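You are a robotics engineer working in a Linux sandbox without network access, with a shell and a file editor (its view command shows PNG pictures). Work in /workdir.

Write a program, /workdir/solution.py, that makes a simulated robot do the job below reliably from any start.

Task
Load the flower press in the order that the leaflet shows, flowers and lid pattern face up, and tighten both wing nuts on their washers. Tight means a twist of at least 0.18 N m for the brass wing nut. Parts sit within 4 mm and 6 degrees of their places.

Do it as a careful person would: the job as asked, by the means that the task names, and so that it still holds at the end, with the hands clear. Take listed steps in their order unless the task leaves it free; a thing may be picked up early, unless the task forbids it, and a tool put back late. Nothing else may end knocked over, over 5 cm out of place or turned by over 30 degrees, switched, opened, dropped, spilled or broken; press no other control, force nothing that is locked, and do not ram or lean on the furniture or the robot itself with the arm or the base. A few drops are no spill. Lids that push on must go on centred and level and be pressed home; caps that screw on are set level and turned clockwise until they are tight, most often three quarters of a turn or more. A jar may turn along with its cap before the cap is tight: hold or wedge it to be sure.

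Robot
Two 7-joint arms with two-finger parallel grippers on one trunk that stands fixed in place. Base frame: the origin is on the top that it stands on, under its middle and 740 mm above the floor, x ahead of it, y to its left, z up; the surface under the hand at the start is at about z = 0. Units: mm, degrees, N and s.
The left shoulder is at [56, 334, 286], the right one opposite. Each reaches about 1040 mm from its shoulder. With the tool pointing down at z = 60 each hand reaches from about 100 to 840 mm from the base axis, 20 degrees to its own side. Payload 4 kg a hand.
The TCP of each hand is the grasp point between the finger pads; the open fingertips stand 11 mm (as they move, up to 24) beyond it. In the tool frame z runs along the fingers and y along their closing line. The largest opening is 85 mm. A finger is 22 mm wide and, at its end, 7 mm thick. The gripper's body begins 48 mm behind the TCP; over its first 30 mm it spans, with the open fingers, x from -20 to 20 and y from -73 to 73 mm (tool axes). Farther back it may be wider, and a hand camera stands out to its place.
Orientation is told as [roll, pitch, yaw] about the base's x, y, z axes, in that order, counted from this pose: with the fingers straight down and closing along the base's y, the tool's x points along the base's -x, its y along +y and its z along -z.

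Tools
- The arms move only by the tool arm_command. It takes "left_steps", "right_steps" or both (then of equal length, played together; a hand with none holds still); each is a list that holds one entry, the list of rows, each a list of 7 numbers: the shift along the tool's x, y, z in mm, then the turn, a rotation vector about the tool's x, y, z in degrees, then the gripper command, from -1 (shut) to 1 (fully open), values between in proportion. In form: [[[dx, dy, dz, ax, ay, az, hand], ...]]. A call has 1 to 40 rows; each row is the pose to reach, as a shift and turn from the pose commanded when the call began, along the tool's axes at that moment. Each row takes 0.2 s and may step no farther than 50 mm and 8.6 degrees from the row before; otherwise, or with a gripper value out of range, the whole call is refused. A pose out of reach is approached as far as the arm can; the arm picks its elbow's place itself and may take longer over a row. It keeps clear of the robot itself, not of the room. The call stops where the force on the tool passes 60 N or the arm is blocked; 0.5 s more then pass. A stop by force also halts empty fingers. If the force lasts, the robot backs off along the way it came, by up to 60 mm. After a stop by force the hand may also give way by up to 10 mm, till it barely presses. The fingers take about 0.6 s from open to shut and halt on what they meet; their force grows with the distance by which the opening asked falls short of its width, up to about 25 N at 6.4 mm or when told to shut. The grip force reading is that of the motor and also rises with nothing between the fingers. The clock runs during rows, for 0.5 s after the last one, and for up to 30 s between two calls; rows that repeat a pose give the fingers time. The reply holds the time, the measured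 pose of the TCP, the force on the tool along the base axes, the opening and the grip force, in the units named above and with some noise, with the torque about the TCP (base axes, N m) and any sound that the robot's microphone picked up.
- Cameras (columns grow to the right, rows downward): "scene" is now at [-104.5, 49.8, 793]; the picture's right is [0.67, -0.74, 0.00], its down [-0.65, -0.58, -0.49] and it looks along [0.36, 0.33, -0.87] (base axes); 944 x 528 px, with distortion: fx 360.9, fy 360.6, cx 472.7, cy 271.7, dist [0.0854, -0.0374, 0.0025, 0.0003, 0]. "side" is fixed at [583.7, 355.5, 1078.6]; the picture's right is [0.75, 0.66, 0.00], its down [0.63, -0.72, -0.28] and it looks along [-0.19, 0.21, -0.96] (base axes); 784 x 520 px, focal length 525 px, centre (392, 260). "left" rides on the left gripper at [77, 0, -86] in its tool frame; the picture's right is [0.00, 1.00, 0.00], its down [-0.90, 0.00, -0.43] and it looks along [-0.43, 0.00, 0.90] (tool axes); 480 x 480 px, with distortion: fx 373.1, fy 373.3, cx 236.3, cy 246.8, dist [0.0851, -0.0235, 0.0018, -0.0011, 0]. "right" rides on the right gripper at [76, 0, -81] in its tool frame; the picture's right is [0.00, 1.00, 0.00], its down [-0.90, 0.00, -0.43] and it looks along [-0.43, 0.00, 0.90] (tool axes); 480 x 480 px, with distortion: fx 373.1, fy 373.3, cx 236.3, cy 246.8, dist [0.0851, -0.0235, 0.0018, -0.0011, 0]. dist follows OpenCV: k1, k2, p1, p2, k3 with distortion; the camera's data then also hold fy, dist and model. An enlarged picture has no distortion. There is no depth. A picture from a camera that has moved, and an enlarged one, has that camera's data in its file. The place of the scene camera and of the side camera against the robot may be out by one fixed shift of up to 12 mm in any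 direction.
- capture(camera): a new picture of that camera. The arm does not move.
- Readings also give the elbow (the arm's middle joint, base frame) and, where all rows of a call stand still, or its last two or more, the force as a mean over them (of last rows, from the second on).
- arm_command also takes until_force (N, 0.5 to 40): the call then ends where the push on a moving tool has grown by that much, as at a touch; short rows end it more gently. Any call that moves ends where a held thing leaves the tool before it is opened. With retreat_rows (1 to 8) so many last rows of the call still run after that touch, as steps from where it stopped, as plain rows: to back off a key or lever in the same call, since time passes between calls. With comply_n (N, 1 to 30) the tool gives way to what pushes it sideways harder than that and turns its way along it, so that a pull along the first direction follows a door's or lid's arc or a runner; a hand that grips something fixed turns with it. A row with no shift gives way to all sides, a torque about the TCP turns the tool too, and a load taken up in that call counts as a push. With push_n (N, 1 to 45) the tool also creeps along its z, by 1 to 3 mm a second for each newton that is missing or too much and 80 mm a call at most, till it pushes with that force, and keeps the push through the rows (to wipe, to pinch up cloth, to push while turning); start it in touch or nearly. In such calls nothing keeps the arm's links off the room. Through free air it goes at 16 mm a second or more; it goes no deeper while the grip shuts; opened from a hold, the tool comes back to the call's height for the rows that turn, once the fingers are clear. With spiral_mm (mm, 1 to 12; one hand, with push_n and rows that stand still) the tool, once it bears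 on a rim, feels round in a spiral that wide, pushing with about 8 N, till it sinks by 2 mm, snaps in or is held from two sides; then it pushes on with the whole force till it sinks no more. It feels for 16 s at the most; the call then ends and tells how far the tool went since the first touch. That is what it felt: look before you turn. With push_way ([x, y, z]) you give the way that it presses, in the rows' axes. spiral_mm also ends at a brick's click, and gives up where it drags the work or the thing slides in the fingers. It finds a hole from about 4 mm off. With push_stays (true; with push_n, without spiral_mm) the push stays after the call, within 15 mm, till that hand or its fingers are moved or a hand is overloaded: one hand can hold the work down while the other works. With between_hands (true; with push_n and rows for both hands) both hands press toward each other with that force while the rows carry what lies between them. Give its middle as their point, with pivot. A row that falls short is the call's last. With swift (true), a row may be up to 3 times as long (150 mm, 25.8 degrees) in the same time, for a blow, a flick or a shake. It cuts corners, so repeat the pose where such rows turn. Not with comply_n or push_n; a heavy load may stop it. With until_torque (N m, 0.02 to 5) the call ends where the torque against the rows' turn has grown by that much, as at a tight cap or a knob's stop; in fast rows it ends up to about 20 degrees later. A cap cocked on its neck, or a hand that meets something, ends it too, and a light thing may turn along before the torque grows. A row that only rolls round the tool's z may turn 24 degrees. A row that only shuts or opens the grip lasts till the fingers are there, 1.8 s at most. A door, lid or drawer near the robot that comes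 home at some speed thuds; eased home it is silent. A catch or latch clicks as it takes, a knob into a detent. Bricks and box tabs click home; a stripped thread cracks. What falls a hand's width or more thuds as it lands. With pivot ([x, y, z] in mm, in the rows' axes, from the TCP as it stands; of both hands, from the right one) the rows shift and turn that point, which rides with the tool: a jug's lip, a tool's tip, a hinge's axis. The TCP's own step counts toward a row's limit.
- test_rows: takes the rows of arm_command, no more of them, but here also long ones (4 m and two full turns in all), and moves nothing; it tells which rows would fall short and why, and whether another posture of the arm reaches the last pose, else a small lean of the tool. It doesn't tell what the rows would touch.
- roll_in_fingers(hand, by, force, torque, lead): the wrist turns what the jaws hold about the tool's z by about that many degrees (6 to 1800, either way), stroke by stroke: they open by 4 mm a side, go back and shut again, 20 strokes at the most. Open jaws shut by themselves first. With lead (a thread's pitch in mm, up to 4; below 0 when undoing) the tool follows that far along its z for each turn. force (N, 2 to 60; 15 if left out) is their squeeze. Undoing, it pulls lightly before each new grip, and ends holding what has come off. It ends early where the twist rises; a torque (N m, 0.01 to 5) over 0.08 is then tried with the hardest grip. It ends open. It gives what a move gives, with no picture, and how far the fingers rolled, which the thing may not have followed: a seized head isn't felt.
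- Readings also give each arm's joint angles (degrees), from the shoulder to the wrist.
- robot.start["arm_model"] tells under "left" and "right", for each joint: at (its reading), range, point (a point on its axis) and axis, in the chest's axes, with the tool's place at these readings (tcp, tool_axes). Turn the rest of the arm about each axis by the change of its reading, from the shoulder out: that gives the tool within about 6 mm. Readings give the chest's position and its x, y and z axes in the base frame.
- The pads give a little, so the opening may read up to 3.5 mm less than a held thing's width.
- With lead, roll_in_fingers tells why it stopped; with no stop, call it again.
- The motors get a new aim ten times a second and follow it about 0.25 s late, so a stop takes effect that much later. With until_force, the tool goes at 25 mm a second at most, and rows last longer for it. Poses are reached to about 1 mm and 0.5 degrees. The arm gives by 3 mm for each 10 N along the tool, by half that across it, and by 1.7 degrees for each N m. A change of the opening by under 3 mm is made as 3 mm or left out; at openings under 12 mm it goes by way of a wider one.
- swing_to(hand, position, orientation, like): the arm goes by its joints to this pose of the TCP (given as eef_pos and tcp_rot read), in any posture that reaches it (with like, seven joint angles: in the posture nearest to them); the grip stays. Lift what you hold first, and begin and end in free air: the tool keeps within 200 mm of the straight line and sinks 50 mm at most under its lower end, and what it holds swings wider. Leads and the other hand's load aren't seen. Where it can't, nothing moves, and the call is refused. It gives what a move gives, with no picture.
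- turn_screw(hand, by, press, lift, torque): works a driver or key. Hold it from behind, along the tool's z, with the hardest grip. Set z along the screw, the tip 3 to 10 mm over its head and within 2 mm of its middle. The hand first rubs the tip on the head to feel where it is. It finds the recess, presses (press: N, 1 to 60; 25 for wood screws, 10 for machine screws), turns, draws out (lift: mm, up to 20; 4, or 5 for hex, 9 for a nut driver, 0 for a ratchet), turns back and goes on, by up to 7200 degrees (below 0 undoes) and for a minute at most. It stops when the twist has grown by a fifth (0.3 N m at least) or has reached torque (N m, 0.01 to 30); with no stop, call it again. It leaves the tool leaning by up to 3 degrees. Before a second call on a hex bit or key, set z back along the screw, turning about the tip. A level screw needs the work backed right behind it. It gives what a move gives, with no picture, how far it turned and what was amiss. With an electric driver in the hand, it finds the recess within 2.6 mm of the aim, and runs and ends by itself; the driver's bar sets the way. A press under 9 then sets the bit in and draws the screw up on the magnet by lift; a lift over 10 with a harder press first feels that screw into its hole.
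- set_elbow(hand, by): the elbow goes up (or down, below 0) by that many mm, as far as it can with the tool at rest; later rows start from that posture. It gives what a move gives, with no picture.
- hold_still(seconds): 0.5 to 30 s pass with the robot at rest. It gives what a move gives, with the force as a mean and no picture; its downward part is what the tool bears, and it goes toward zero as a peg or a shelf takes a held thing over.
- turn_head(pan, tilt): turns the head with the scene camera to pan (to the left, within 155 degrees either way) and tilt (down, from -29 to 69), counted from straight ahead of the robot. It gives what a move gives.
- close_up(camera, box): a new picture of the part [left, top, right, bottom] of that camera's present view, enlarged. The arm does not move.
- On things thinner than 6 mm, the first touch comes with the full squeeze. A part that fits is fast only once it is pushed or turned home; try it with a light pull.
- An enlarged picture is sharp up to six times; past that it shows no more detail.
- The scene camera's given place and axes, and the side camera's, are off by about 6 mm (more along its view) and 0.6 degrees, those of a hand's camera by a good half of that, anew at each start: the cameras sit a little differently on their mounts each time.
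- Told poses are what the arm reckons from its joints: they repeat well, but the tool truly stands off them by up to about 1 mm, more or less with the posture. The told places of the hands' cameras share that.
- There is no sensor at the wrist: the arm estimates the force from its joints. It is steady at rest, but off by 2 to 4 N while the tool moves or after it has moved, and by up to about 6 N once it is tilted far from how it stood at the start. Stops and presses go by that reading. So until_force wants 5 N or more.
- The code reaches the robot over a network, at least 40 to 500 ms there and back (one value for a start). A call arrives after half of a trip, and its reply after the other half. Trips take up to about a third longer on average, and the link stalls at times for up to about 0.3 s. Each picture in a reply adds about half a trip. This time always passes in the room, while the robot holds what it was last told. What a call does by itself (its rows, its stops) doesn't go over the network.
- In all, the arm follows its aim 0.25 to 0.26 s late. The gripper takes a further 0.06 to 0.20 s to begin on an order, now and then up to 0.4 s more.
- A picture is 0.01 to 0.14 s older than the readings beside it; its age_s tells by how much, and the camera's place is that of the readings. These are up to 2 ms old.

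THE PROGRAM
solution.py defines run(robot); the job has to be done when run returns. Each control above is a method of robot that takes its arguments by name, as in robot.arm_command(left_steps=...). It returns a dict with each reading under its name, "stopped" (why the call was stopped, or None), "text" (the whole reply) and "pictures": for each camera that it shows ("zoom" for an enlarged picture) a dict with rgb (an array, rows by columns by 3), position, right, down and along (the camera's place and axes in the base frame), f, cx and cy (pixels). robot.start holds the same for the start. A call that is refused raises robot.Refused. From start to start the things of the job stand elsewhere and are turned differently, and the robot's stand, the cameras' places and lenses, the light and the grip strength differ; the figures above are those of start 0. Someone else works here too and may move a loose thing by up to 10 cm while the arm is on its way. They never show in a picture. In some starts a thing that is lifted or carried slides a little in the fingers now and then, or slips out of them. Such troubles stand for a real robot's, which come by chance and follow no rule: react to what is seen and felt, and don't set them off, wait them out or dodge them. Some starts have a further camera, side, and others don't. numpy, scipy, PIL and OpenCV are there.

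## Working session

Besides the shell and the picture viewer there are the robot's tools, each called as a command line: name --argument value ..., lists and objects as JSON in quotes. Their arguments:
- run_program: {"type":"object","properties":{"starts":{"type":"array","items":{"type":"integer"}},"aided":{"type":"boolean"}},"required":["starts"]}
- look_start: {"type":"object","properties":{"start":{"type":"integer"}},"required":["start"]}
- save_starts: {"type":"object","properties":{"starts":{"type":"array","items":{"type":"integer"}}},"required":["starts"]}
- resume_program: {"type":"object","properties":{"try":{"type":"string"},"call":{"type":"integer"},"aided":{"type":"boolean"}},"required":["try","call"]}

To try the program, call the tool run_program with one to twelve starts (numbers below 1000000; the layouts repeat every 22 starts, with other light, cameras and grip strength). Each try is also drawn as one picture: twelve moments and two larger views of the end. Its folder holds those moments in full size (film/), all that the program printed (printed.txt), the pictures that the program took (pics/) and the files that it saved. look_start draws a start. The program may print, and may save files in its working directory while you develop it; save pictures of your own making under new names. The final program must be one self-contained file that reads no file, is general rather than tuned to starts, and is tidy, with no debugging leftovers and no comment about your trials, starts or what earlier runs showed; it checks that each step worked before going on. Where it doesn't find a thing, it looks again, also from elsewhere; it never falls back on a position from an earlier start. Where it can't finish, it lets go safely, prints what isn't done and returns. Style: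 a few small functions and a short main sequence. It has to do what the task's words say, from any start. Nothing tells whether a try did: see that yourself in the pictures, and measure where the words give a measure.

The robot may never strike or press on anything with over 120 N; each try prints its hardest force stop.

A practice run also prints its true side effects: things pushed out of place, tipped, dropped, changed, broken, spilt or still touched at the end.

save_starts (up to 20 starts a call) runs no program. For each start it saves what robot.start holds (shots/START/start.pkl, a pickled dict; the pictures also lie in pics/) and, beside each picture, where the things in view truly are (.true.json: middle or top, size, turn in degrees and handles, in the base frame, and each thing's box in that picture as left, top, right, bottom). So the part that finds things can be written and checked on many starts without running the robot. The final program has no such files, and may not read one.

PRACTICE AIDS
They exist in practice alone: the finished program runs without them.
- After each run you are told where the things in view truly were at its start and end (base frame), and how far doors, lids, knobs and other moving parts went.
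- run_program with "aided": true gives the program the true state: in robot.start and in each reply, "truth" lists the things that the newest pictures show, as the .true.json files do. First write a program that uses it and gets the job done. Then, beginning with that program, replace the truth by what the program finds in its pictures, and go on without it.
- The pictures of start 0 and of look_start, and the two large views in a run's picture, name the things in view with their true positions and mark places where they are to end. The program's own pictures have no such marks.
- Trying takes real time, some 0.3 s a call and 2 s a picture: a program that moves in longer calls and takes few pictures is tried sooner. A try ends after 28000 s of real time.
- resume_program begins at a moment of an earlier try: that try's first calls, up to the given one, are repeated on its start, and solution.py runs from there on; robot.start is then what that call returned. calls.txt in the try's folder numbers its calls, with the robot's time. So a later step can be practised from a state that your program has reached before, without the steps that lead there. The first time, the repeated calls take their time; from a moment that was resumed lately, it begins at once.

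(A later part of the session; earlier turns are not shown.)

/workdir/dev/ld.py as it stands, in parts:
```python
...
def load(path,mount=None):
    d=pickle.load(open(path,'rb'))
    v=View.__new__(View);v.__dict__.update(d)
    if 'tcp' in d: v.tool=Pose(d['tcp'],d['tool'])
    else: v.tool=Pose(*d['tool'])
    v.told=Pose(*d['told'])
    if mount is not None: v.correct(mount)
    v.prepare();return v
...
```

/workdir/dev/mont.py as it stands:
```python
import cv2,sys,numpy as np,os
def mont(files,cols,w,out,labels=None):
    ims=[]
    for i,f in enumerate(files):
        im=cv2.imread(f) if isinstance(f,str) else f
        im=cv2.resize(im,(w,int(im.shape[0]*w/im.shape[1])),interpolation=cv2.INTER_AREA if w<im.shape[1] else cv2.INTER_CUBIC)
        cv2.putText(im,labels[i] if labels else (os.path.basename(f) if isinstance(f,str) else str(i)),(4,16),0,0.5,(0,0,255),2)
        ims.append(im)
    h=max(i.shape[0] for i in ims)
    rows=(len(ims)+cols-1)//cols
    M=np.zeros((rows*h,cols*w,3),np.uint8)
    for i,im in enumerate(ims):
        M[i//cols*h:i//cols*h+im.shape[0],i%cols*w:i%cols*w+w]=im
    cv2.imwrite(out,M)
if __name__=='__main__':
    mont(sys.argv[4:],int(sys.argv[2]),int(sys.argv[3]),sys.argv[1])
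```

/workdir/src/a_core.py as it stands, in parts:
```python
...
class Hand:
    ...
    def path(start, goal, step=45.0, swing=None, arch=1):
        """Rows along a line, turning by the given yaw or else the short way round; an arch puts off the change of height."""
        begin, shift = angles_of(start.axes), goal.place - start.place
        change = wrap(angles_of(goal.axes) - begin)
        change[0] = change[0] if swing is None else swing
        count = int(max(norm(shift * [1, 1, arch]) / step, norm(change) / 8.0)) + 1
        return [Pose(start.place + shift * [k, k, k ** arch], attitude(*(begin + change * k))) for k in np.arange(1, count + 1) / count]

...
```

```bash
cd /workdir
cut -c1-170 runs/036_start14/log.txt | grep -v "^  board" | head -70
```

```text
top [422.28 482.62  13.53] ypr[1.27 0.   0.  ] s0.99/1.00
bolts [422.32 482.18  -1.92] ypr[1.24 0.   0.  ] s0.00/0.00 [np.float64(0.89), np.float64(0.92)] 146.48
top [424.48 484.41  13.34] ypr[1.22 0.   0.  ] s0.98/1.00
bolts [424.34 484.77  -2.21] ypr[1.24 0.   0.  ] s0.00/0.00 [np.float64(0.9), np.float64(0.93)] 146.31
top [423.05 484.86  13.42] ypr[1.27 0.   0.  ] s0.99/1.00
bolts [422.56 484.71  -2.31] ypr[1.25 0.   0.  ] s0.00/0.00 [np.float64(0.86), np.float64(0.9)] 146.17
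top [422.23 485.15  13.23] ypr[1.25 0.   0.  ] s1.00/1.00
bolts [421.73 484.94  -2.58] ypr[1.29 0.   0.  ] s0.00/0.00 [np.float64(0.9), np.float64(0.9)] 146.2
top [422.41 482.62  13.95] ypr[1.28 0.   0.  ] s0.98/1.00
bolts [422.63 482.21  -1.44] ypr[1.27 0.   0.  ] s0.00/0.00 [np.float64(0.79), np.float64(0.85)] 146.49
top [425.36 482.62  13.73] ypr[1.22 0.   0.  ] s1.00/1.00
bolts [425.98 482.89  -1.94] ypr[1.27 0.   0.  ] s0.00/0.00 [np.float64(0.91), np.float64(0.93)] 146.25
top [424.91 483.02  13.58] ypr[1.24 0.   0.  ] s0.99/1.00
bolts [425.4  483.24  -1.93] ypr[1.27 0.   0.  ] s0.00/0.00 [np.float64(0.91), np.float64(0.97)] 146.53
mount [  2.11   0.99  -1.79  -0.01  -0.14   0.08 423.59 483.99   1.19] misfit 0.41979826931800557 1.2737199438062135 6
DONE find the press 54.8
layer card [618.38 652.35  16.56] ypr[ 0.25 -0.43  0.14] s0.97/1.00 card (0, 180, 0)
71s at grip [617.9 652.5  30.8] [179.9   0.1  -0.3] err [-0.44 -0.14  0.12] gap 68.5 F [-0.3 -1.   1.6] T [ 0.15 -0.08  0.01] q [-38  63 -20  57  21  63  19]  
73s gripped [618.  652.6  31.3] [179.9   0.1  -0.3] err [-0.34 -0.04  0.62] gap 54.0 F [-0.4 -1.3  1.2] T [ 0.19 -0.12 -0.01] q [-38  63 -20  57  21  63  19]  
held [-0.95  0.68  0.27] ypr[-0.15 -0.01 -0.03] 0.99 0.67 54.0 0 0
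bolts [423.75 484.02   0.63] ypr[1.15 0.   0.  ] s0.00/0.00 [np.float64(0.88), np.float64(0.95)] 146.55
held [-0.    0.05  0.01] ypr[-0.02 -0.01 -0.42] 0.99 0.67 54.0 0 0
TROUBLE the part has slipped out of the fingers 92.9 stopped in row 3 (left hand): the held thing left the tool; the commanded pose is now the measured one
layer card [230.49 571.3   16.54] ypr[175.75   0.25  -0.14] s0.98/1.00 card (-12, 0, 0)
134s at grip [234.1 571.9  31.5] [175.5 -12.   -0.1] err [-0.34  0.07  0.14] gap 68.5 F [ 0.1 -0.3  1.6] T [ 0.1   0.01 -0.08] q [-42  34   5 128  15  27  36]  
136s gripped [234.3 572.   31.7] [175.5 -11.9  -0.1] err [-0.14  0.17  0.34] gap 54.0 F [ 0.2 -0.2  1.8] T [ 0.1   0.   -0.08] q [-41  34   5 128  15  27  36]  
held [ 0.45 -1.35  0.07] ypr[-0.06  0.17  0.06] 0.97 0.78 54.0 0 0
bolts [422.12 484.55  -3.83] ypr[0.77 0.   0.  ] s0.00/0.00 [np.float64(0.92), np.float64(0.5)] 142.24
top [402.82 479.08  19.62] ypr[-3.66  0.    0.  ] s0.61/0.30
bolts [402.82 479.08   3.62] ypr[-3.66  0.    0.  ] s0.00/0.00 [0.0, 0.0] 146.0
TROUBLE not all that is needed can be seen 187.1 None
fallen [-191.07   92.56   16.27] ypr[174.48   0.96  -0.29] s0.00/0.00 3
cramp -9.5 0
layer card [230.82 573.03  16.55] ypr[175.67   0.36  -0.19] s0.99/1.00 card (-12, 0, 0)
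220s at grip [235.  573.   31.6] [175.5 -12.    0. ] err [0.37 0.24 0.12] gap 69.2 F [-0.5  0.5  0.6] T [-0.01 -0.13 -0.09] q [-46  34  -1 127  21  28  30]  
222s gripped [235.  572.8  31.6] [175.5 -12.    0. ] err [0.37 0.04 0.12] gap 54.0 F [-0.5  0.5  0.6] T [ 0.   -0.13 -0.09] q [-46  34  -1 127  21  28  30]  
held [-0.31 -0.44  0.28] ypr[-0.11  0.05 -0.06] 0.9 0.78 54.0 0 0
bolts [421.78 484.56  -4.7 ] ypr[0.58 0.   0.  ] s0.00/0.00 [np.float64(0.91), np.float64(0.58)] 141.53
top [398.16 479.9   10.47] ypr[-3.97  0.    0.  ] s0.64/0.30
bolts [398.16 479.9   -5.53] ypr[-3.97  0.    0.  ] s0.00/0.00 [0.0, 0.0] 146.0
TROUBLE not all that is needed can be seen 272.8 None
fallen [-192.51   93.87   16.82] ypr[174.31   1.12   0.06] s0.00/0.00 3
cramp -10.3 0
layer card [232.74 575.41  27.66] ypr[176.16   5.33   0.93] s0.66/1.00 card (-12, 0, 0)
fallen [-192.76   93.74   16.76] ypr[174.3    0.71  -0.02] s0.00/0.00 3
cramp -10.2 0
layer card [229.19 574.03  16.46] ypr[175.45   0.29  -0.06] s0.99/1.00 card (-12, 0, 0)
318s at grip [232.9 573.8  31.6] [175.4 -11.9   0. ] err [-0.33  0.47 -0.  ] gap 69.2 F [-0.5 -0.2  1.2] T [ 0.18 -0.21 -0.04] q [-48  34  -3 127  23  28  28]  
320s gripped [233.2 574.   31.9] [175.4 -11.9   0. ] err [-0.03  0.67  0.3 ] gap 54.0 F [-0.6 -0.3  1.2] T [ 0.19 -0.22 -0.04] q [-48  34  -3 127  23  28  28]  
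held [-0.1  -0.64  0.42] ypr[ 0.02 -0.01 -0.02] 0.88 0.78 54.0 0 0
bolts [421.76 484.61  -4.9 ] ypr[0.57 0.   0.  ] s0.00/0.00 [np.float64(0.95), np.float64(0.54)] 141.37
top [403.53 479.11  20.66] ypr[-3.61  0.    0.  ] s0.63/0.30
bolts [403.53 479.11   4.66] ypr[-3.61  0.    0.  ] s0.00/0.00 [0.0, 0.0] 146.0
bolts [226.11 487.26   0.  ] ypr[175.82   0.     0.  ] s0.00/0.00 [0.0, 0.0] 146.0
top [224.65 487.76  15.55] ypr[175.77   0.     0.  ] s1.00/0.37
bolts [224.65 487.76  -0.45] ypr[175.77   0.     0.  ] s0.00/0.00 [0.0, 0.0] 146.0
TROUBLE the part has slipped out of the fingers 354.5 stopped in row 6 (left hand): the held thing left the tool; the commanded pose is now the measured one
fallen [-82.88  46.65  46.34] ypr[111.68  24.52  16.2 ] s0.00/0.00 1
cramp -26.2 0
layer card [338.78 529.35  47.17] ypr[112.77  24.18  16.77] s0.97/1.00 card (0, 180, 0)
377s at grip [340.7 535.6  59.2] [-67.3 -24.3 -16.9] err [ 0.11 -0.43  0.05] gap 68.5 F [-0.2  0.3  0. ] T [0.06 0.13 0.02] q [-52  45  -6 101 -11  61 -55]  
379s gripped [340.8 535.9  59.6] [-67.3 -24.3 -16.8] err [ 0.21 -0.13  0.45] gap 54.0 F [-0.2  0.4  0.3] T [0.07 0.13 0.02] q [-52  45  -6 101 -11  61 -55]  
held [-0.31  0.06  0.35] ypr[-0.02  0.16 -0.18] 0.97 0.67 54.0 0 0
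bolts [421.43 480.59  -4.95] ypr[-0.2  0.   0. ] s0.00/0.00 [np.float64(0.92), np.float64(0.35)] 141.34
top [422.82 483.81  17.51] ypr[1.49 0.   0.  ] s0.65/0.44
bolts [421.4  480.57  -5.01] ypr[-0.19  0.    0.  ] s0.00/0.00 [np.float64(0.92), np.float64(0.4)] 140.56
TROUBLE not all that is needed can be seen 428.5 None
fallen [-84.22  47.38  46.04] ypr[111.75  23.63  16.26] s0.00/0.00 3
cramp -26.0 0
layer card [338.35 530.23  47.22] ypr[112.8   24.05  16.57] s0.97/1.00 card (0, 180, 0)
```

View /workdir/runs/036_start14/film.png

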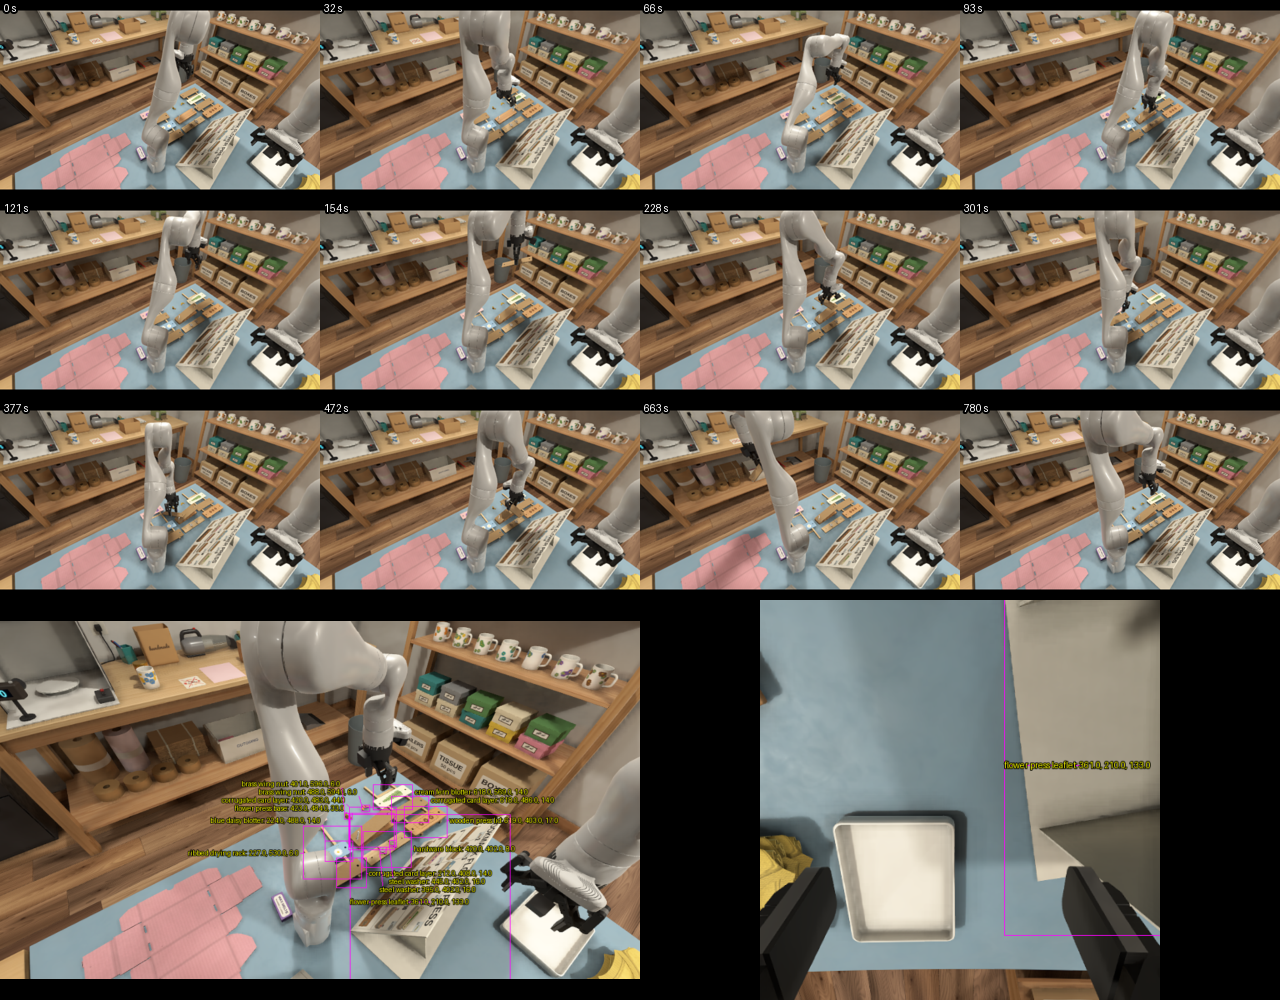

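```bash
cd /workdir && ls runs/036_start14/*fallen* | head -4; cat dev/ld.py; python - <<'E'
import sys,glob; sys.path.insert(0,'dev')
import pickle,cv2,numpy as np
fs=sorted(glob.glob('runs/036_start14/v*fallen.pkl'))[:3]
ims=[]
for f in fs:
    d=pickle.load(open(f,'rb')); print(f,d['spot'],[np.round(b[0]) for b in d['boards']]); ims.append(d['rgb'][...,::-1])
cv2.imwrite('view/a.png',np.hstack(ims))
E
```

```text
runs/036_start14/v001_fallen.pkl
runs/036_start14/v002_fallen.pkl
runs/036_start14/v003_fallen.pkl
runs/036_start14/v007_fallen.pkl
import sys,glob,pickle,numpy as np,cv2,os,time
sys.path.insert(0,'/workdir/dev')
from mont import mont
np.set_printoptions(precision=2,suppress=True,linewidth=200)
for _f in sorted(glob.glob('/workdir/src/*.py')): exec(compile(open(_f).read(),_f,'exec'))
def log(*a): print(*a)
def load(path,mount=None):
    d=pickle.load(open(path,'rb'))
    v=View.__new__(View);v.__dict__.update(d)
    if 'tcp' in d: v.tool=Pose(d['tcp'],d['tool'])
    else: v.tool=Pose(*d['tool'])
    v.told=Pose(*d['told'])
    if mount is not None: v.correct(mount)
    v.prepare();return v
def bgr(v): return np.ascontiguousarray(v.rgb[:,:,::-1])
def draw(v,shape,pose,im=None,col=(0,255,0),up=1):
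    if im is None:
        im=bgr(v);im[v.clear==0]=im[v.clear==0]//4*3+np.array([0,0,40],np.uint8)
        im=cv2.resize(im,None,fx=up,fy=up,interpolation=cv2.INTER_CUBIC)
    if pose is not None:
        pts,_=shape.edges(v,pose)
        for u in ((v.project(pose.at(pts))+.5)*up-.5).round().astype(int):
            if 0<=u[0]<im.shape[1] and 0<=u[1]<im.shape[0]: im[u[1],u[0]]=col
    return im
def ps(p): return f'{p.place} ypr{angles_of(p.axes@DOWNWARD)} s{p.support:.2f}/{p.seen:.2f}'
runs/036_start14/v001_fallen.pkl [617.64652546 653.47320363  20.        ] [array([619., 570.,  15.])]
runs/036_start14/v002_fallen.pkl [617.64652546 653.47320363  20.        ] [array([618., 570.,  16.]), array([618., 570.,  16.])]
runs/036_start14/v003_fallen.pkl [617.64652546 653.47320363  20.        ] [array([619., 570.,  16.])]
```

View /workdir/view/a.png

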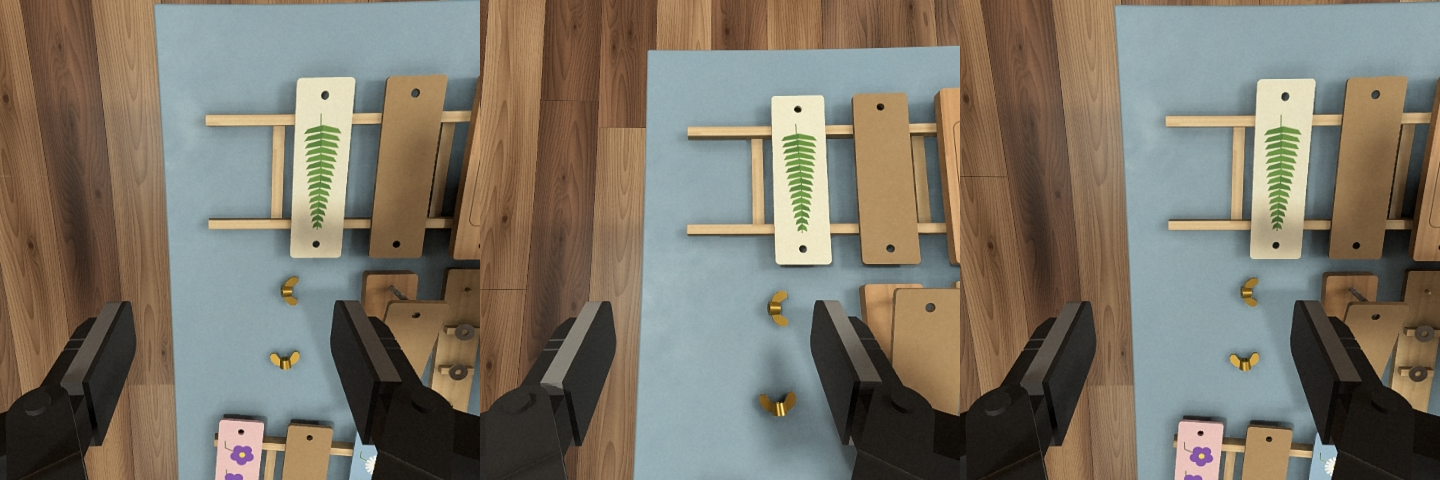

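```bash
cd /workdir && f=runs/036_start17/log.txt; sed -n '/DONE load layer 8/,$p' $f | grep -v -E "^  board|^bolts|^tip|  firm|free |^   lid|at grip" | sed 's/  */ /g; s/ T \[.*//' | cut -c1-135 | head -120
```

```text
DONE load layer 8 (lid) 393.1
part? [418.12 489.62 58.6 ] [418.51 489.85 64.1 ] ypr[ 0.98 2.67 -13.38] s0.35/1.00
part? [443.09 499.43 58.6 ] [443.32 499.66 61.67] ypr[-1.99 -2.03 -7.48] s0.36/1.00
part? [468.07 510.14 58.6 ] [468.24 509.75 62.6 ] ypr[ -0.18 -11.69 -2.23] s0.37/1.00
part? [392.46 403.53 15. ] [393.52 403.13 14.97] ypr[0. 0. 0.] s0.88/1.00
again [393.97 403.28 15.8 ] ypr[0. 0. 0.] s0.99/1.00
deck [418.4 403.47 8. ] ypr[-0.23 0. 0. ] s0.97/1.00
washer [394.43 402.04 15.14] ypr[0. 0. 0.] s0.93/1.00
416s gripped [394.5 402. 35.5] [-90.3 -0.1 0.2] err [ 0.77 0.09 -0.17] gap 20.0 F [0.3 0.8 1.1]
held [0. 0.2 0.62] ypr[0.04 0.13 0.54] 0.97 0.61 20.0 0 0
held [0.01 0.11 0.15] ypr[-0.09 -0.02 0.12] 0.99 0.61 20.0 0 0
426s lowered [376.9 471. 77.2] [-89.9 -0.6 0.3] err [ 0.41 -0.28 -0.58] gap 20.0 F [-0.3 1.8 0.6]
held [-0. 0.04 0.05] ypr[-0.67 -0.01 -0. ] 0.91 0.61 20.0 0 0
part [ 0.26 -0.13 -7.47] 0.2
WASHER ON? [0.7 0.23 0.02] 0.91
DONE fit the first washer 429.4
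part? [417.95 490.13 58.6 ] [418.12 489.91 62.32] ypr[ 1.73 5.73 -7.21] s0.35/1.00
part? [442.93 499.94 58.6 ] [443.12 499.67 61.85] ypr[-1.55 -2.5 -8.92] s0.37/1.00
part? [467.91 509.75 58.6 ] [443.12 499.67 61.85] ypr[-1.55 -2.5 -8.92] s0.37/1.00
part? [443.17 403.04 15. ] [443.23 402.97 14.65] ypr[0. 0. 0.] s0.89/1.00
again [443.02 402.8 17.07] ypr[0. 0. 0.] s0.99/1.00
deck [417.47 402.72 8. ] ypr[-0.21 0. 0. ] s0.97/1.00
washer [444.36 402.12 15.09] ypr[0. 0. 0.] s0.93/1.00
452s gripped [444.1 402. 36.3] [-90.2 0.1 0.2] err [ 0.32 -0.61 0.43] gap 20.0 F [0. 0.9 2.3]
held [-0.31 0.04 0.54] ypr[0.58 0.39 0.45] 0.98 0.62 20.0 0 0
held [-0. 0.15 0.26] ypr[ 0.35 -0.13 0.1 ] 1.0 0.62 20.0 0 0
463s lowered [512.3 525. 78.2] [-90.8 -0.6 0.8] err [ 0.6 0.02 -0.04] gap 20.0 F [0.3 1. 0.2]
held [-0. 0.04 0.05] ypr[-0.43 0.01 0. ] 0.9 0.62 20.0 0 0
part [ 0.2 -0.56 -7.31] 0.4
WASHER ON? [ 0.3 -0.51 -0.01] 0.91
DONE fit the second washer 466.4
part? [444.89 593.88 7. ] [440.67 593.33 3.32] ypr[101.77 -9.86 94.04] s0.92/1.00
again [439.89 592.24 3.66] ypr[100.98 2.82 95.87] s0.98/1.00
twist 120
nut [440.33 591.94 6.57] ypr[101.12 -0.11 96.03] s0.90/1.00
491s gripped [448.4 598.3 25.2] [-48.7 -0.1 0. ] err [ 0.69 -0.3 0.76] gap 16.8 F [-0.4 1.2 1.1]
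INJECT 24 [432.0, 487.7, 119.1]
TROUBLE the part has slipped out of the fingers 503.4 injected: the held thing left the tool
NUT ON? [380.56 492.64 73.6 ] ypr[ 24.27 9.57 107.54] s0.52/0.88 [ 4.32 20.84 15.66]
part? [440.02 494.01 58.6 ] [438.45 498.05 35.38] ypr[84.75 -9.72 2.22] s0.73/1.00
part? [509.68 627.88 7. ] [517.73 636.37 -10.56] ypr[-75.72 3.57 106.35] s0.75/1.00
part? [356.37 294.89 7. ] [517.73 636.37 -10.56] ypr[-75.72 3.57 106.35] s0.75/1.00
again [514.1 629.36 6.3 ] ypr[-73.22 4.3 95.31] s1.00/1.00
twist 180
nut [514.72 630.53 6.7 ] ypr[-73.02 0.1 95.67] s0.99/1.00
535s gripped [502.4 626.9 24.6] [-163.2 0.1 -0.4] err [-0.27 -0.61 -0.14] gap 34.0 F [0.3 0.4 2. ]
546s set down [428.4 496.5 85.8] [120.3 -3.6 0.1] err [0. 0. 0.] gap 34.0 F [ 0.4 1.4 -0.5]
nut [421.5 509.1 52.74] ypr[-34.66 5.66 99.9 ] s0.52/1.00
TROUBLE the nut is not where it was 548.9 None
NUT ON? [374.59 493.99 64.97] ypr[ 24.71 7.76 111.75] s0.50/0.88 [-1.61 22.18 7.24]
part? [434.04 488.95 58.6 ] [433.07 477.32 93.99] ypr[-146.6 5.19 114.4 ] s0.52/1.00
part? [368.09 305.24 7. ] [433.07 477.32 93.99] ypr[-146.6 5.19 114.4 ] s0.52/1.00
part? [342.54 287.9 7. ] [433.07 477.32 93.99] ypr[-146.6 5.19 114.4 ] s0.52/1.00
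part? [435.3 489.27 58.6 ] [444.76 488.55 54.88] ypr[103.81 0.41 0.72] s0.87/1.00
again [432.46 482.09 69.78] ypr[-161.47 -26.56 95.96] s0.62/1.00
part? [432.41 489.3 58.6 ] [403.45 502.28 112.59] ypr[-163.08 -21.86 103.67] s0.65/1.00
again [405.86 498.77 134.27] ypr[22.5 3.18 90.9 ] s0.43/1.00
part? [436.71 491.93 58.6 ] [446.64 488.26 52.96] ypr[103.95 0.08 -0.04] s0.84/1.00
again [440.61 489.35 17.83] ypr[103.54 -4.66 2.83] s0.57/1.00
part? [434.63 488.96 58.6 ] [431.09 482.59 69.94] ypr[-163.89 -12.09 105.5 ] s0.79/1.00
part? [457.75 297.89 7. ] [431.09 482.59 69.94] ypr[-163.89 -12.09 105.5 ] s0.79/1.00
again [433.66 481.38 75.64] ypr[-148.06 -6.74 114.43] s0.54/1.00
TROUBLE not all that is needed can be seen 612.2 None
NUT ON? [378.71 493.2 70.88] ypr[ 23.78 8.35 107.44] s0.51/0.84 [ 2.69 21.02 13.09]
part? [434.47 489.22 58.6 ] [443.58 490.94 54.55] ypr[104.16 -17.51 -0.77] s0.73/1.00
part? [369.24 301.78 7. ] [443.58 490.94 54.55] ypr[104.16 -17.51 -0.77] s0.73/1.00
part? [346.19 287.75 7. ] [443.58 490.94 54.55] ypr[104.16 -17.51 -0.77] s0.73/1.00
part? [264.65 295.63 7. ] [443.58 490.94 54.55] ypr[104.16 -17.51 -0.77] s0.73/1.00
again [443.94 486.75 53.77] ypr[103.66 0.3 -0.02] s0.78/1.00
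twist 0
nut [444.21 488.63 52.47] ypr[103.78 0.24 0.37] s0.90/1.00
651s gripped [444.6 488.9 80. ] [-166.3 -0.1 0.1] err [0.76 0.9 0.07] gap 33.6 F [1.2 0. 1. ]
662s set down [430.5 493.4 92. ] [140.3 0. -0.2] err [0. 0. 0.] gap 33.6 F [ 1.1 1.1 -0.5]
nut [432.47 492.72 59.51] ypr[-159.93 0.05 95.7 ] s0.95/1.00
twist 180
nut [432.28 492.56 59.54] ypr[ 20.19 0.12 -95.27] s0.97/1.00
680s gripped [427.7 504.1 76.8] [-69.7 0.1 -0.1] err [-0.15 -0.49 0.15] gap 34.0 F [0.1 1.2 1.2]
688s set down [430.4 495.6 85.2] [-80. 3.2 0.6] err [0. 0. 0.] gap 34.0 F [0.5 1.2 1. ]
nut [428.13 484.08 60.93] ypr[176.53 1.72 100.66] s0.89/1.00
nut [427.94 484.36 60.28] ypr[176.59 2.87 101.09] s0.99/1.00
711s gripped [430. 509.7 77.5] [85.7 50.2 -0.3] err [0.36 0.33 0.04] gap 33.6 F [1.2 0.5 0.5]
held [ 0.42 0.44 -0.59] ypr[ 6.1 -0.04 -4.38] 0.89 0.86 33.6 0 0
721s set down [449.4 485.6 81.8] [161. -40. -0.1] err [ 0.11 -0.13 0.27] gap 33.6 F [ 0.3 -0.1 3.1]
nut [432.47 491.22 52.78] ypr[67.16 0.21 0.41] s0.81/1.00
twist 0
nut [432.03 490.7 52.69] ypr[67.35 0.52 0.36] s0.90/1.00
736s gripped [432.4 491.6 80.6] [157.3 0.2 0.2] err [-0.18 0.66 -0.22] gap 33.6 F [0.9 0.8 0.8]
held [ 1.05 -0.14 0.14] ypr[-0.11 -0.63 -0.3 ] 0.96 0.8 33.6 0 0
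held [ 0. 0.15 -0.24] ypr[-0.09 -0.05 -0.02] 0.96 0.8 33.6 0 0
746s lowered [376.1 471.8 89.2] [157.3 0.3 0.2] err [-0.06 0.37 -0.44] gap 33.6 F [-0.2 0.9 0.2]
held [-0.01 -0.02 0.19] ypr[-0.04 0. 0.46] 0.95 0.8 33.6 0 0
part [-0.19 0.38 -3.64] 0.4
top [442.95 497.28 52.87] ypr[21.63 0. 0. ] s0.85/1.00
NUT ON? [375.79 471.92 61.41] ypr[67.11 0.24 0.45] s0.96/1.00 [0.69 1.55 3.15]
DONE set on the first wing nut 750.0
top [442.91 497.31 52.87] ypr[21.69 0. 0. ] s0.87/1.00
NUT ON? [375.74 471.94 61.39] ypr[67.14 0.26 0.47] s0.96/1.00 [0.66 1.6 3.13]
over [375.91 471.66 61.21] ypr[-112.76 0.47 0.01] s0.95/1.00
top [453.03 476.63 52.87] ypr[15.24 0. 0. ] s0.27/1.00
top [442.81 447.15 52.6 ] ypr[161.01 0. 0. ] s0.89/1.00
NUT ON? [375.01 471.21 55.39] ypr[106.73 0.49 0.9 ] s0.94/1.00 [ 1.23 0.3 -2.61]
DONE tighten the first wing nut 1000.8
part? [433.05 432.22 58.6 ] [435.26 441.47 59.98] ypr[-14.49 0.54 94.85] s0.99/1.00
again [435.81 442.4 57.76] ypr[-13.62 5.8 101.26] s0.70/1.00
part? [432.47 432.36 58.6 ] [434.73 441.75 61.15] ypr[-14.34 0.31 95.24] s0.98/1.00
again [434.79 440.33 62.08] ypr[-13.43 1.44 115.25] s0.91/1.00
twist 180
nut [436.52 442.01 59.73] ypr[-14.46 0.13 95.61] s1.00/1.00
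1036s gripped [433.5 429.7 76.6] [-104.5 0.1 -0. ] err [-0.05 -0.45 -0.24] gap 34.0 F [0.4 1.2 0.8]
top [442.96 447.01 52.6 ] ypr[-18.9 0. 0. ] s0.99/1.00
1047s set down [456. 444. 78.1] [110.3 -3.5 -0.1] err [-0.24 -0.2 0.09] gap 34.0 F [-0.4 1.5 1.7]
nut [460.25 433.61 59.89] ypr[-159.18 -0.29 95.72] s0.98/1.00
nut [459.73 433.49 59.46] ypr[-159.33 -0.17 95.7 ] s0.96/1.00
1064s gripped [450.9 457.6 77.3] [110.5 50.1 0.1] err [ 0.13 0.21 -0.37] gap 34.0 F [ 0.5 1.1 -0.2]
held [-0.38 -0.08 0.03] ypr[-0.27 0.27 0.15] 0.97 0.86 34.0 0 0
1075s set down [473.5 435.3 81. ] [155.2 -36. -0.2] err [ 0.22 0.22 -0.17] gap 34.0 F [0.5 0.6 2.8]
nut [458.44 442.22 53.16] ypr[-114.65 -0.31 -0.4 ] s0.93/1.00
twist 0
nut [458.65 441.95 53.17] ypr[65.28 -0.06 -0.14] s0.96/1.00
1095s gripped [459.2 441.4 80.7] [-24.7 -0.1 0.3] err [-0.06 -0.21 -0.28] gap 33.6 F [ 0.2 1. -0.2]
```

```bash
cd /workdir && f=runs/036_start17/log.txt; sed -n '/^over/,/DONE tighten the first/p' $f | head -90 | sed 's/  */ /g; s/ q \[.*//' | cut -c1-125 | awk '/free/{print $1,$2,$3,$4,$5,$6,$7,$8,$9,"T",$(NF)} !/free/{print}' | tr '\n' ';' | cut -c1-6000; echo; sed -n '/DONE set on the second/,$p' $f | grep -E "firm|lid" | sed 's/  */ /g' | awk '/firm/{printf "%s:%s ",$2,$(NF-5)} /lid/{printf "[L%s/%s] ",$2,$3}'
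```

```text
over [375.91 471.66 61.21] ypr[-112.76 0.47 0.01] s0.95/1.00;771s free [375.6 471.5 94.2] [67.5 -0.3 0.2] err T -0.15]; lid -0.5 0.96 0.44;782s free [375.8 471.6 93.7] [67.2 -0.1 0. ] T -0.15]; lid -0.0 0.94 0.43;793s free [375.7 471.9 93. ] [67.4 -0.3 0.2] T -0.25]; lid -0.2 0.96 0.42;804s free [376. 472.1 92.5] [67.2 -0.2 -0. ] T -0.12]; lid -0.0 0.95 0.42;814s free [375.9 472.6 92.1] [67.3 -0.3 0. ] T -0.22]; lid 0.4 0.92 0.42;825s free [375.3 470.4 91.7] [67.4 0.1 0. ] T -0.13]; lid -0.5 0.95 0.41;835s free [376.3 472.8 91.3] [67.4 -0.1 -0.1] err T -0.19]; lid 1.3 0.94 0.44;846s free [374.3 471.1 90.6] [67.1 0. 0.5] err T -0.09]; lid 3.0 0.64 0.47;856s free [376.5 473.3 90.8] [67.2 -0.2 -0. ] T -0.12]; lid 0.2 0.7 0.45;867s free [374.2 471.7 89.6] [67.3 -0.2 0. ] T -0.16]; lid 0.6 0.7 0.39; lid -1.1 0.94 0.51; firm 0 [-4.4 -1.7 23.4] -0.08 [ 0. 0.23 -9.72] 3.2 0.1; firm 0 [-4.5 -1.1 34.9] -0.07 [ -1.47 -0.33 -13.88] 3.2 0.1; firm 0 [-2.4 -1.6 36.5] -0.07 [ -2.97 -0.7 -15.15] 3.2 0.1; firm 0 [-1.3 -0.8 38.4] -0.08 [ -3.77 -1.23 -16.02] 3.2 0.1; firm 0 [-1.4 -1. 38.2] -0.07 [ -4.2 -1.5 -16.42] 3.2 0.1; firm 10 [-1.6 0.7 36.5] -0.32 [ -4.34 -1.6 -16.56] 3.2 0.4; firm 20 [ 0.4 0.1 36.4] -0.13 [ -4.5 -1.53 -16.82] 3.2 0.1; lid 0.8 0.72 0.46; firm 30 [-1.9 0.5 37.4] -0.16 [ -4.46 -1.52 -17.09] 3.2 0.3; firm 40 [-1. 0.6 38.9] -0.06 [ -4.65 -1.47 -17.29] 3.2 0.3; lid 0.1 0.99 0.51; firm 50 [-2. 0.8 37.3] -0.13 [ -4.75 -1.41 -17.37] 3.2 0.2; firm 60 [-1.9 0.3 36.6] 0.01 [ -4.95 -1.33 -17.57] 3.2 -0.0; lid 0.0 1.0 0.51; firm 70 [-0.2 -0.1 37. ] -0.23 [ -5.14 -1.3 -17.83] 3.2 0.4; firm 80 [ 0.3 1.3 37. ] -0.22 [ -5.16 -1.31 -18.05] 3.2 0.2; lid 0.1 0.97 0.45; firm 90 [-0.9 1.5 38.8] -0.14 [ -5.13 -1.18 -18.28] 3.2 0.2; firm 100 [-1.5 0.3 38.7] -0.26 [ -5.22 -1.03 -18.37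] 3.2 0.2; lid -0.1 0.98 0.45; firm 110 [-2.1 1.2 38.7] -0.12 [ -5.37 -1. -18.46] 3.2 0.4; firm 120 [-1.2 1.7 37.9] 0.0 [ -5.58 -0.88 -18.56] 3.2 0.2; lid 0.0 0.93 0.41; firm 130 [-1. -0.4 37.7] -0.19 [ -5.7 -0.71 -18.72] 3.2 0.2; firm 140 [-0.1 1.2 37.2] -0.24 [ -5.8 -0.75 -18.89] 3.2 0.2; lid 2.5 0.71 0.3; firm 150 [ 0.9 1.1 37. ] -0.16 [ -5.81 -0.63 -19.1 ] 3.2 0.1; firm 160 [ 0.5 1. 37.8] -0.05 [ -5.72 -0.52 -19.33] 3.2 0.2; lid 2.1 0.63 0.34; firm 170 [ 1.3 1.9 39.9] -0.11 [ -5.67 -0.42 -19.49] 3.2 -0.1; firm 180 [ 0.8 1.1 39.6] -0.14 [ -5.54 -0.23 -19.5 ] 3.2 0.1; lid -0.2 0.83 0.31; lid 0.9 0.7 0.51; firm 0 [-6.6 -1.3 23.4] -0.05 [ -0.03 0.2 -10.12] 3.2 -0.1; firm 0 [-4.1 -1.9 32.8] -0.08 [ -2.23 -0.23 -14.28] 3.2 -0.1; firm 0 [-3.6 -1.7 37.3] -0.08 [ -3.6 -0.87 -16.08] 3.2 -0.1; firm 0 [ 0. -1.4 38.7] -0.06 [ -4.8 -1.43 -16.75] 3.2 -0.2; firm 0 [-1.3 -0.2 38.8] -0.06 [ -4.8 -1.9 -17.08] 3.2 -0.1; firm 10 [-0.4 1.3 39.6] -0.03 [ -4.93 -1.92 -17.17] 3.2 0.4; firm 20 [ 0.3 -0.9 38.8] -0.03 [ -4.97 -1.79 -17.2 ] 3.2 -0.0; lid 1.7 0.67 0.46; firm 30 [ 0.6 -1.8 39. ] 0.06 [ -4.94 -1.88 -17.29] 3.2 0.3; firm 40 [ 1.5 -1.1 38.1] -0.02 [ -4.88 -2.06 -17.36] 3.2 0.1; lid 0.8 0.97 0.52; firm 50 [-1.4 -0.9 38.3] -0.15 [ -4.73 -2.17 -17.5 ] 3.2 0.1; firm 60 [-0.1 -1.3 37.9] -0.05 [ -4.87 -2.26 -17.63] 3.2 -0.0; lid 0.0 1.0 0.51; firm 70 [-0.4 -0.8 38.7] -0.14 [ -4.88 -2.39 -17.79] 3.2 0.1; firm 80 [ 0. -1.7 38.7] -0.05 [ -4.92 -2.47 -17.89] 3.2 0.4; lid 0.0 0.96 0.45; firm 90 [-1.4 0.5 37.5] -0.04 [ -4.92 -2.64 -17.98] 3.2 -0.1; firm 100 [ 0.2 0.5 37.8] 0.01 [ -5.06 -2.59 -18.17] 3.2 0.3; lid -0.1 0.98 0.45; firm 110 [-1.6 -0.7 39.1] -0.03 [ -5.04 -2.54 -18.34] 3.2 -0.1; firm 120 [-0.7 -0.8 39.6] -0.24 [ -5.2 -2.61 -18.4 ] 3.2 0.3; lid 2.6 0.66 0.4; firm 130 [-2.1 -1.1 39.1]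 -0.09 [ -5.27 -2.69 -18.43] 3.2 0.1; firm 140 [-1.7 -1. 38.9] -0.09 [ -5.48 -2.8 -18.5 ] 3.2 0.3; lid 2.8 0.7 0.28; firm 150 [-1.4 0.8 39.5] -0.2 [ -5.65 -2.9 -18.58] 3.2 0.2; firm 160 [-0.8 -1.2 38. ] -0.03 [ -5.79 -2.82 -18.62] 3.2 0.1; lid -0.3 0.87 0.33; firm 170 [-1.7 -1.7 38.3] -0.17 [ -5.87 -2.94 -18.77] 3.2 0.1; firm 180 [-2.4 -0.3 38.6] -0.01 [ -6.04 -3.11 -18.9 ] 3.2 0.4; lid -0.2 0.83 0.3; lid -0.3 0.69 0.5; firm 0 [-4.3 -0.9 23.9] -0.19 [ 0.23 0.87 -9.97] 3.2 0.2; firm 0 [-3.2 -2.6 33.5] -0.19 [ -1.2 0.57 -14. ] 3.2 0.2;

[L-0.2/0.89] [L-0.5/0.92] [L0.0/0.93] [L0.2/0.91] [L-0.1/0.91] [L0.1/0.94] [L-0.1/0.92] [L0.0/0.95] [L-0.0/0.92] [L-0.2/0.91] [L0.1/0.95] [L0.2/0.99] 0:[ 0:[ 0:[ 0:[ 0:[ 10:[ 20:-4.61 [L0.2/0.9] 30:[ 40:[ [L-0.1/0.77] 50:[ 60:[ [L-0.2/0.91] 70:[ 80:[ [L5.9/0.61] 90:[ 100:[ [L-0.5/0.82] 110:[ 120:[ [L-3.7/0.74] 130:[ 140:[ [L-4.9/0.74] 150:[ 160:[ [L-3.7/0.86] 170:[ 180:[ [L-4.8/0.66] [L0.1/0.98] 0:[-0.13 0:-1.43 0:[ 0:-4.1 0:[ 10:[ 20:-4.4 [L-0.6/0.91] 30:[ 40:[ [L-0.1/0.81] 50:[ 60:[ [L-0.6/0.91] 70:[ 80:[ [L-0.7/0.93] 90:[ 100:-4.83 [L-6.9/0.95] 
```

```bash
cd /workdir && cat > dev/firm.py <<'E'
import re,sys
for f in sys.argv[1:]:
    out=[]
    for l in open(f):
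        m=re.match(r'\s+firm (\d+) \[([^]]*)\] (\S+) \[[^]]*\] (\S+) (\S+)',l)
        if m:
            if m[1]!='0': out.append(f'{m[1]}:{float(m[3]):.2f}')
            elif out[-1:]!=['|']: out.append('|')
        m=re.match(r'\s+lid (\S+) (\S+)',l)
        if m: out.append(f'[{m[1]}/{m[2]}]')
        if l.startswith('DONE tighten') or l.startswith('TROUBLE') and out:
            print(f[5:16],l.strip()[:40],' '.join(out[-46:]));out=[]
E
python dev/firm.py runs/036_start{17,5,8,21,38}/log.txt
```

```text
036_start17 DONE tighten the first wing nut 1000.8 [0.8/0.97] 50:-0.15 60:-0.05 [0.0/1.0] 70:-0.14 80:-0.05 [0.0/0.96] 90:-0.04 100:0.01 [-0.1/0.98] 110:-0.03 120:-0.24 [2.6/0.66] 130:-0.09 140:-0.09 [2.8/0.7] 150:-0.20 160:-0.03 [-0.3/0.87] 170:-0.17 180:-0.01 [-0.2/0.83] [-0.3/0.69] | 10:-0.06 20:0.13 [-0.9/0.66] 30:0.12 40:0.11 [-2.2/0.97] 50:0.14 60:0.39 [-0.3/1.0] 70:0.53 80:0.16 [-1.5/1.0] 90:0.36 100:0.40 [-3.3/0.97] 110:0.28 120:0.41 [4.3/0.45] 130:0.33 140:0.45 [4.9/0.26] 150:0.52
036_start17 DONE tighten the second wing nut 1375.9 [0.2/0.99] | 10:-0.26 20:-0.40 [0.2/0.9] 30:-0.34 40:-0.29 [-0.1/0.77] 50:-0.30 60:0.09 [-0.2/0.91] 70:-0.11 80:-0.33 [5.9/0.61] 90:-0.29 100:-0.16 [-0.5/0.82] 110:0.04 120:-0.18 [-3.7/0.74] 130:-0.17 140:-0.12 [-4.9/0.74] 150:-0.15 160:-0.09 [-3.7/0.86] 170:-0.11 180:-0.12 [-4.8/0.66] [0.1/0.98] | 10:-0.05 20:-0.15 [-0.6/0.91] 30:-0.02 40:0.02 [-0.1/0.81] 50:0.19 60:0.00 [-0.6/0.91] 70:0.20 80:0.26 [-0.7/0.93] 90:0.29 100:0.56 [-6.9/0.95]
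036_start5/ DONE tighten the first wing nut 736.6 160:-0.10 [4.8/0.71] 170:-0.01 180:-0.01 [2.8/0.78] [-0.2/0.96] | 10:0.09 20:0.03 [-0.1/0.99] 30:0.05 40:0.01 [-0.2/0.94] 50:-0.01 60:0.07 [0.1/1.0] 70:-0.02 80:-0.05 [0.0/1.0] 90:0.01 100:-0.02 [0.2/0.97] 110:0.05 120:-0.01 [-0.2/0.98] 130:0.04 140:0.07 [4.7/0.66] 150:0.05 160:-0.04 [4.5/0.68] 170:-0.16 180:0.02 [4.5/0.65] [0.1/0.97] | 10:0.14 20:0.20 [-1.4/0.7] 30:0.19 40:0.19 [-1.4/0.58] 50:0.34 60:0.39 [-1.5/1.0] 70:0.54
036_start5/ DONE tighten the second wing nut 1074.4 140:0.06 [-0.0/0.98] 150:0.07 160:0.00 [0.1/0.9] 170:0.00 180:0.06 [-0.3/0.9] [9.0/0.48] | 10:0.07 20:0.05 [2.8/0.62] 30:0.00 40:0.07 [-2.5/0.64] 50:0.07 60:0.11 [-0.1/0.63] 70:0.10 80:0.07 [3.1/0.48] 90:0.08 100:0.07 [-0.2/0.91] 110:0.06 120:0.13 [-0.4/0.89] 130:0.11 140:0.04 [-0.3/1.0] 150:0.14 160:0.15 [0.2/0.92] 170:0.07 180:0.16 [-0.4/0.78] [1.8/0.6] | 10:0.24 20:0.33 [-1.1/0.67] 30:0.35 40:0.49 [0.1/0.63] 50:0.44
036_start8/ DONE tighten the first wing nut 781.3 [-0.5/0.58] 150:0.04 160:0.04 [-2.4/0.67] 170:0.01 180:-0.03 [3.7/0.6] [1.6/0.77] | 10:0.05 20:0.02 [-1.5/0.79] 30:0.08 40:0.08 [0.2/0.88] 50:0.07 60:0.13 [1.5/0.89] 70:0.03 80:0.11 [0.3/0.91] 90:0.00 100:0.03 [-0.0/0.83] 110:0.05 120:-0.01 [0.1/0.72] 130:-0.01 140:0.09 [-0.4/0.96] 150:0.02 160:0.00 [-0.2/0.85] 170:0.06 180:0.09 [-0.6/0.92] [0.5/0.98] | 10:0.19 20:0.26 [4.7/0.59] 30:0.28 40:0.41 [-1.2/1.0] 50:0.31 60:0.49
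036_start8/ DONE tighten the second wing nut 1123.3 [-2.8/0.99] [0.4/0.98] [0.0/0.81] | 10:0.02 20:0.14 [-0.1/1.0] 30:-0.03 40:0.01 [3.1/0.77] 50:0.01 60:-0.02 [0.3/0.71] 70:-0.01 80:0.00 [1.5/0.87] 90:0.11 100:0.03 [-0.2/1.0] 110:0.02 120:-0.02 [-0.0/1.0] 130:0.09 140:0.12 [0.1/0.97] 150:0.17 160:0.10 [0.0/0.9] 170:0.15 180:0.11 [-0.1/0.97] [-0.6/0.98] | 10:0.14 20:0.04 [-0.3/1.0] 30:0.26 40:0.22 [-0.2/0.91] 50:0.33 60:0.37 [-0.0/0.99] 70:0.30 80:0.46 [-0.4/0.92] 90:0.45
036_start21 DONE tighten the first wing nut 914.9 [-0.3/0.86] [-0.5/1.0] [0.3/0.97] [0.5/0.99] [-0.0/0.98] | 10:0.02 20:0.13 [-0.2/0.99] 30:-0.03 40:0.03 [-0.0/0.98] 50:-0.03 60:0.01 [-0.0/0.99] 70:-0.03 80:-0.02 [0.0/1.0] 90:-0.01 100:-0.14 [0.1/0.99] 110:-0.12 120:-0.09 [-0.1/0.98] 130:-0.17 140:-0.12 [-0.0/0.99] 150:-0.14 160:-0.08 [5.0/0.67] 170:-0.06 180:-0.02 [4.3/0.66] [-0.4/1.0] | 10:0.07 20:0.20 [-0.9/0.99] 30:0.30 40:0.36 [-0.2/0.98] 50:0.32 60:0.39 [-0.3/0.99] 70:0.36 80:0.57
036_start38 DONE tighten the first wing nut 893.9 [-2.8/0.59] [-2.9/0.59] [-3.1/0.54] [-3.5/0.54] [-3.4/0.58] [-3.4/0.52] [-3.6/0.51] [-0.4/0.99] | 10:0.09 20:0.01 [0.1/0.96] 30:0.11 40:0.09 [0.0/0.99] 50:0.13 60:0.15 [-0.0/0.79] 70:0.02 80:0.10 [0.1/1.0] 90:0.06 100:0.16 [0.1/0.93] 110:0.15 120:0.11 [-0.1/0.85] 130:0.04 140:0.15 [-2.2/0.67] 150:0.12 160:0.17 [-3.2/0.59] 170:0.02 180:0.06 [-3.6/0.53] [-0.9/0.99] | 10:0.10 20:0.28 [0.0/1.0] 30:0.29 40:0.48 [2.1/0.63] 50:0.32 60:0.45
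```

```bash
cd /workdir && python - <<'E'
import glob,cv2,numpy as np,re
calls=[l.split() for l in open('runs/036_start17/calls.txt') if l[0].isdigit()]
ids=[int(c[0]) for c in calls if 955<float(c[1])<1001 and 'capture' in c[3]]
print(ids)
fs=[f for i in ids for f in glob.glob(f'runs/036_start17/pics/{i:03d}_left.png')][-12:]
ims=[cv2.resize(cv2.imread(f),(360,360)) for f in fs]
while len(ims)%4: ims.append(ims[0]*0)
cv2.imwrite('view/a.png',np.vstack([np.hstack(ims[i:i+4]) for i in range(0,len(ims),4)]))
print(fs)
E
```

```text
[685, 694, 697, 700, 703, 706, 709, 712, 718, 720]Traceback (most recent call last):
  File "<stdin>", line 8, in <module>
    return _nx.concatenate(arrs, 0, dtype=dtype, casting=casting)
           ~~~~~~~~~~~~~~~^^^^^^^^^^^^^^^^^^^^^^^^^^^^^^^^^^^^^^^
ValueError: need at least one array to concatenate
```

View /workdir/view/a.png

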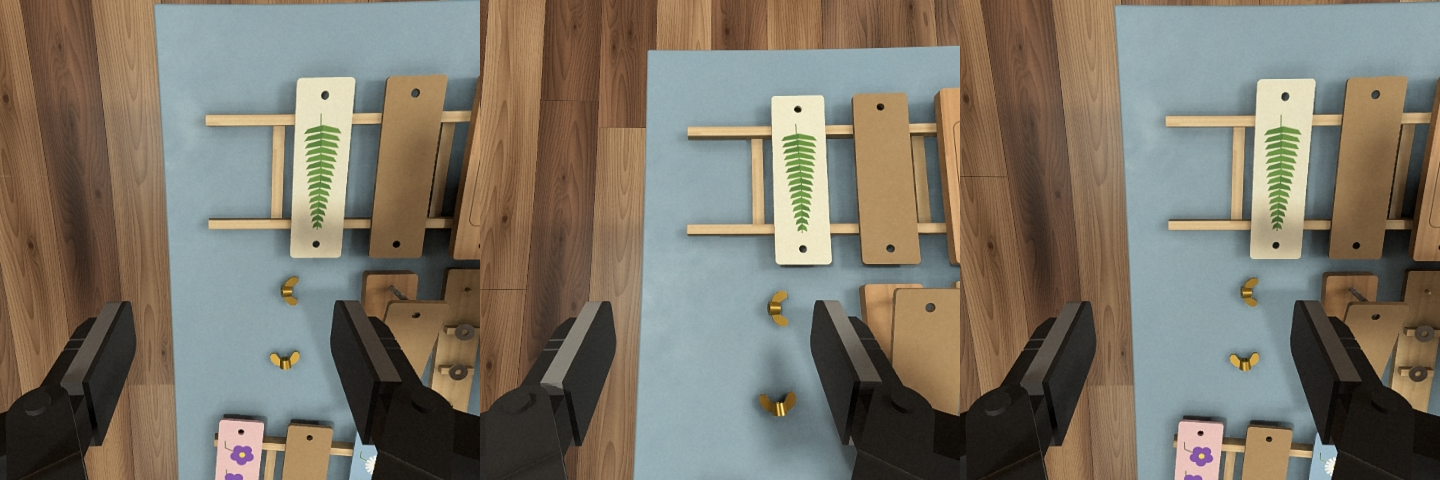

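```bash
cd /workdir && ls runs/036_start17/pics/*.png | wc -l; ls runs/036_start17/pics/*.png | tail -3; ls runs/036_start17/pics | grep -E "^(6[89]|7[012])" | grep png | tr '\n' ' '; sed -n '686,690p' runs/036_start17/calls.txt | cut -c1-120
```

```text
377
runs/036_start17/pics/991_left.png
runs/036_start17/pics/994_left.png
runs/036_start17/pics/997_left.png
680_left.png 683_left.png 686_left.png 689_left.png 692_left.png 695_left.png 701_left.png 710_left.png 713_left.png 716_left.png 719_left.png 722_left.png 725_left.png 728_left.png 686 959.0 s arm_command
687 960.4 s arm_command
688 961.7 s arm_command
689 962.8 s arm_command
690 963.9 s arm_command
```

```bash
cd /workdir && python - <<'E'
import glob,cv2,numpy as np,re
fs=[f'runs/036_start17/pics/{i}_left.png' for i in (683,689,695,701,710,713,716,719,722,725,728)]+sorted(glob.glob('runs/036_start17/pics/73*_left.png'))[:1]
ims=[cv2.resize(cv2.imread(f),(360,360)) for f in fs]
while len(ims)%4: ims.append(ims[0]*0)
cv2.imwrite('view/a.png',np.vstack([np.hstack(ims[i:i+4]) for i in range(0,len(ims),4)]))
E
```

```text
(no output)
```

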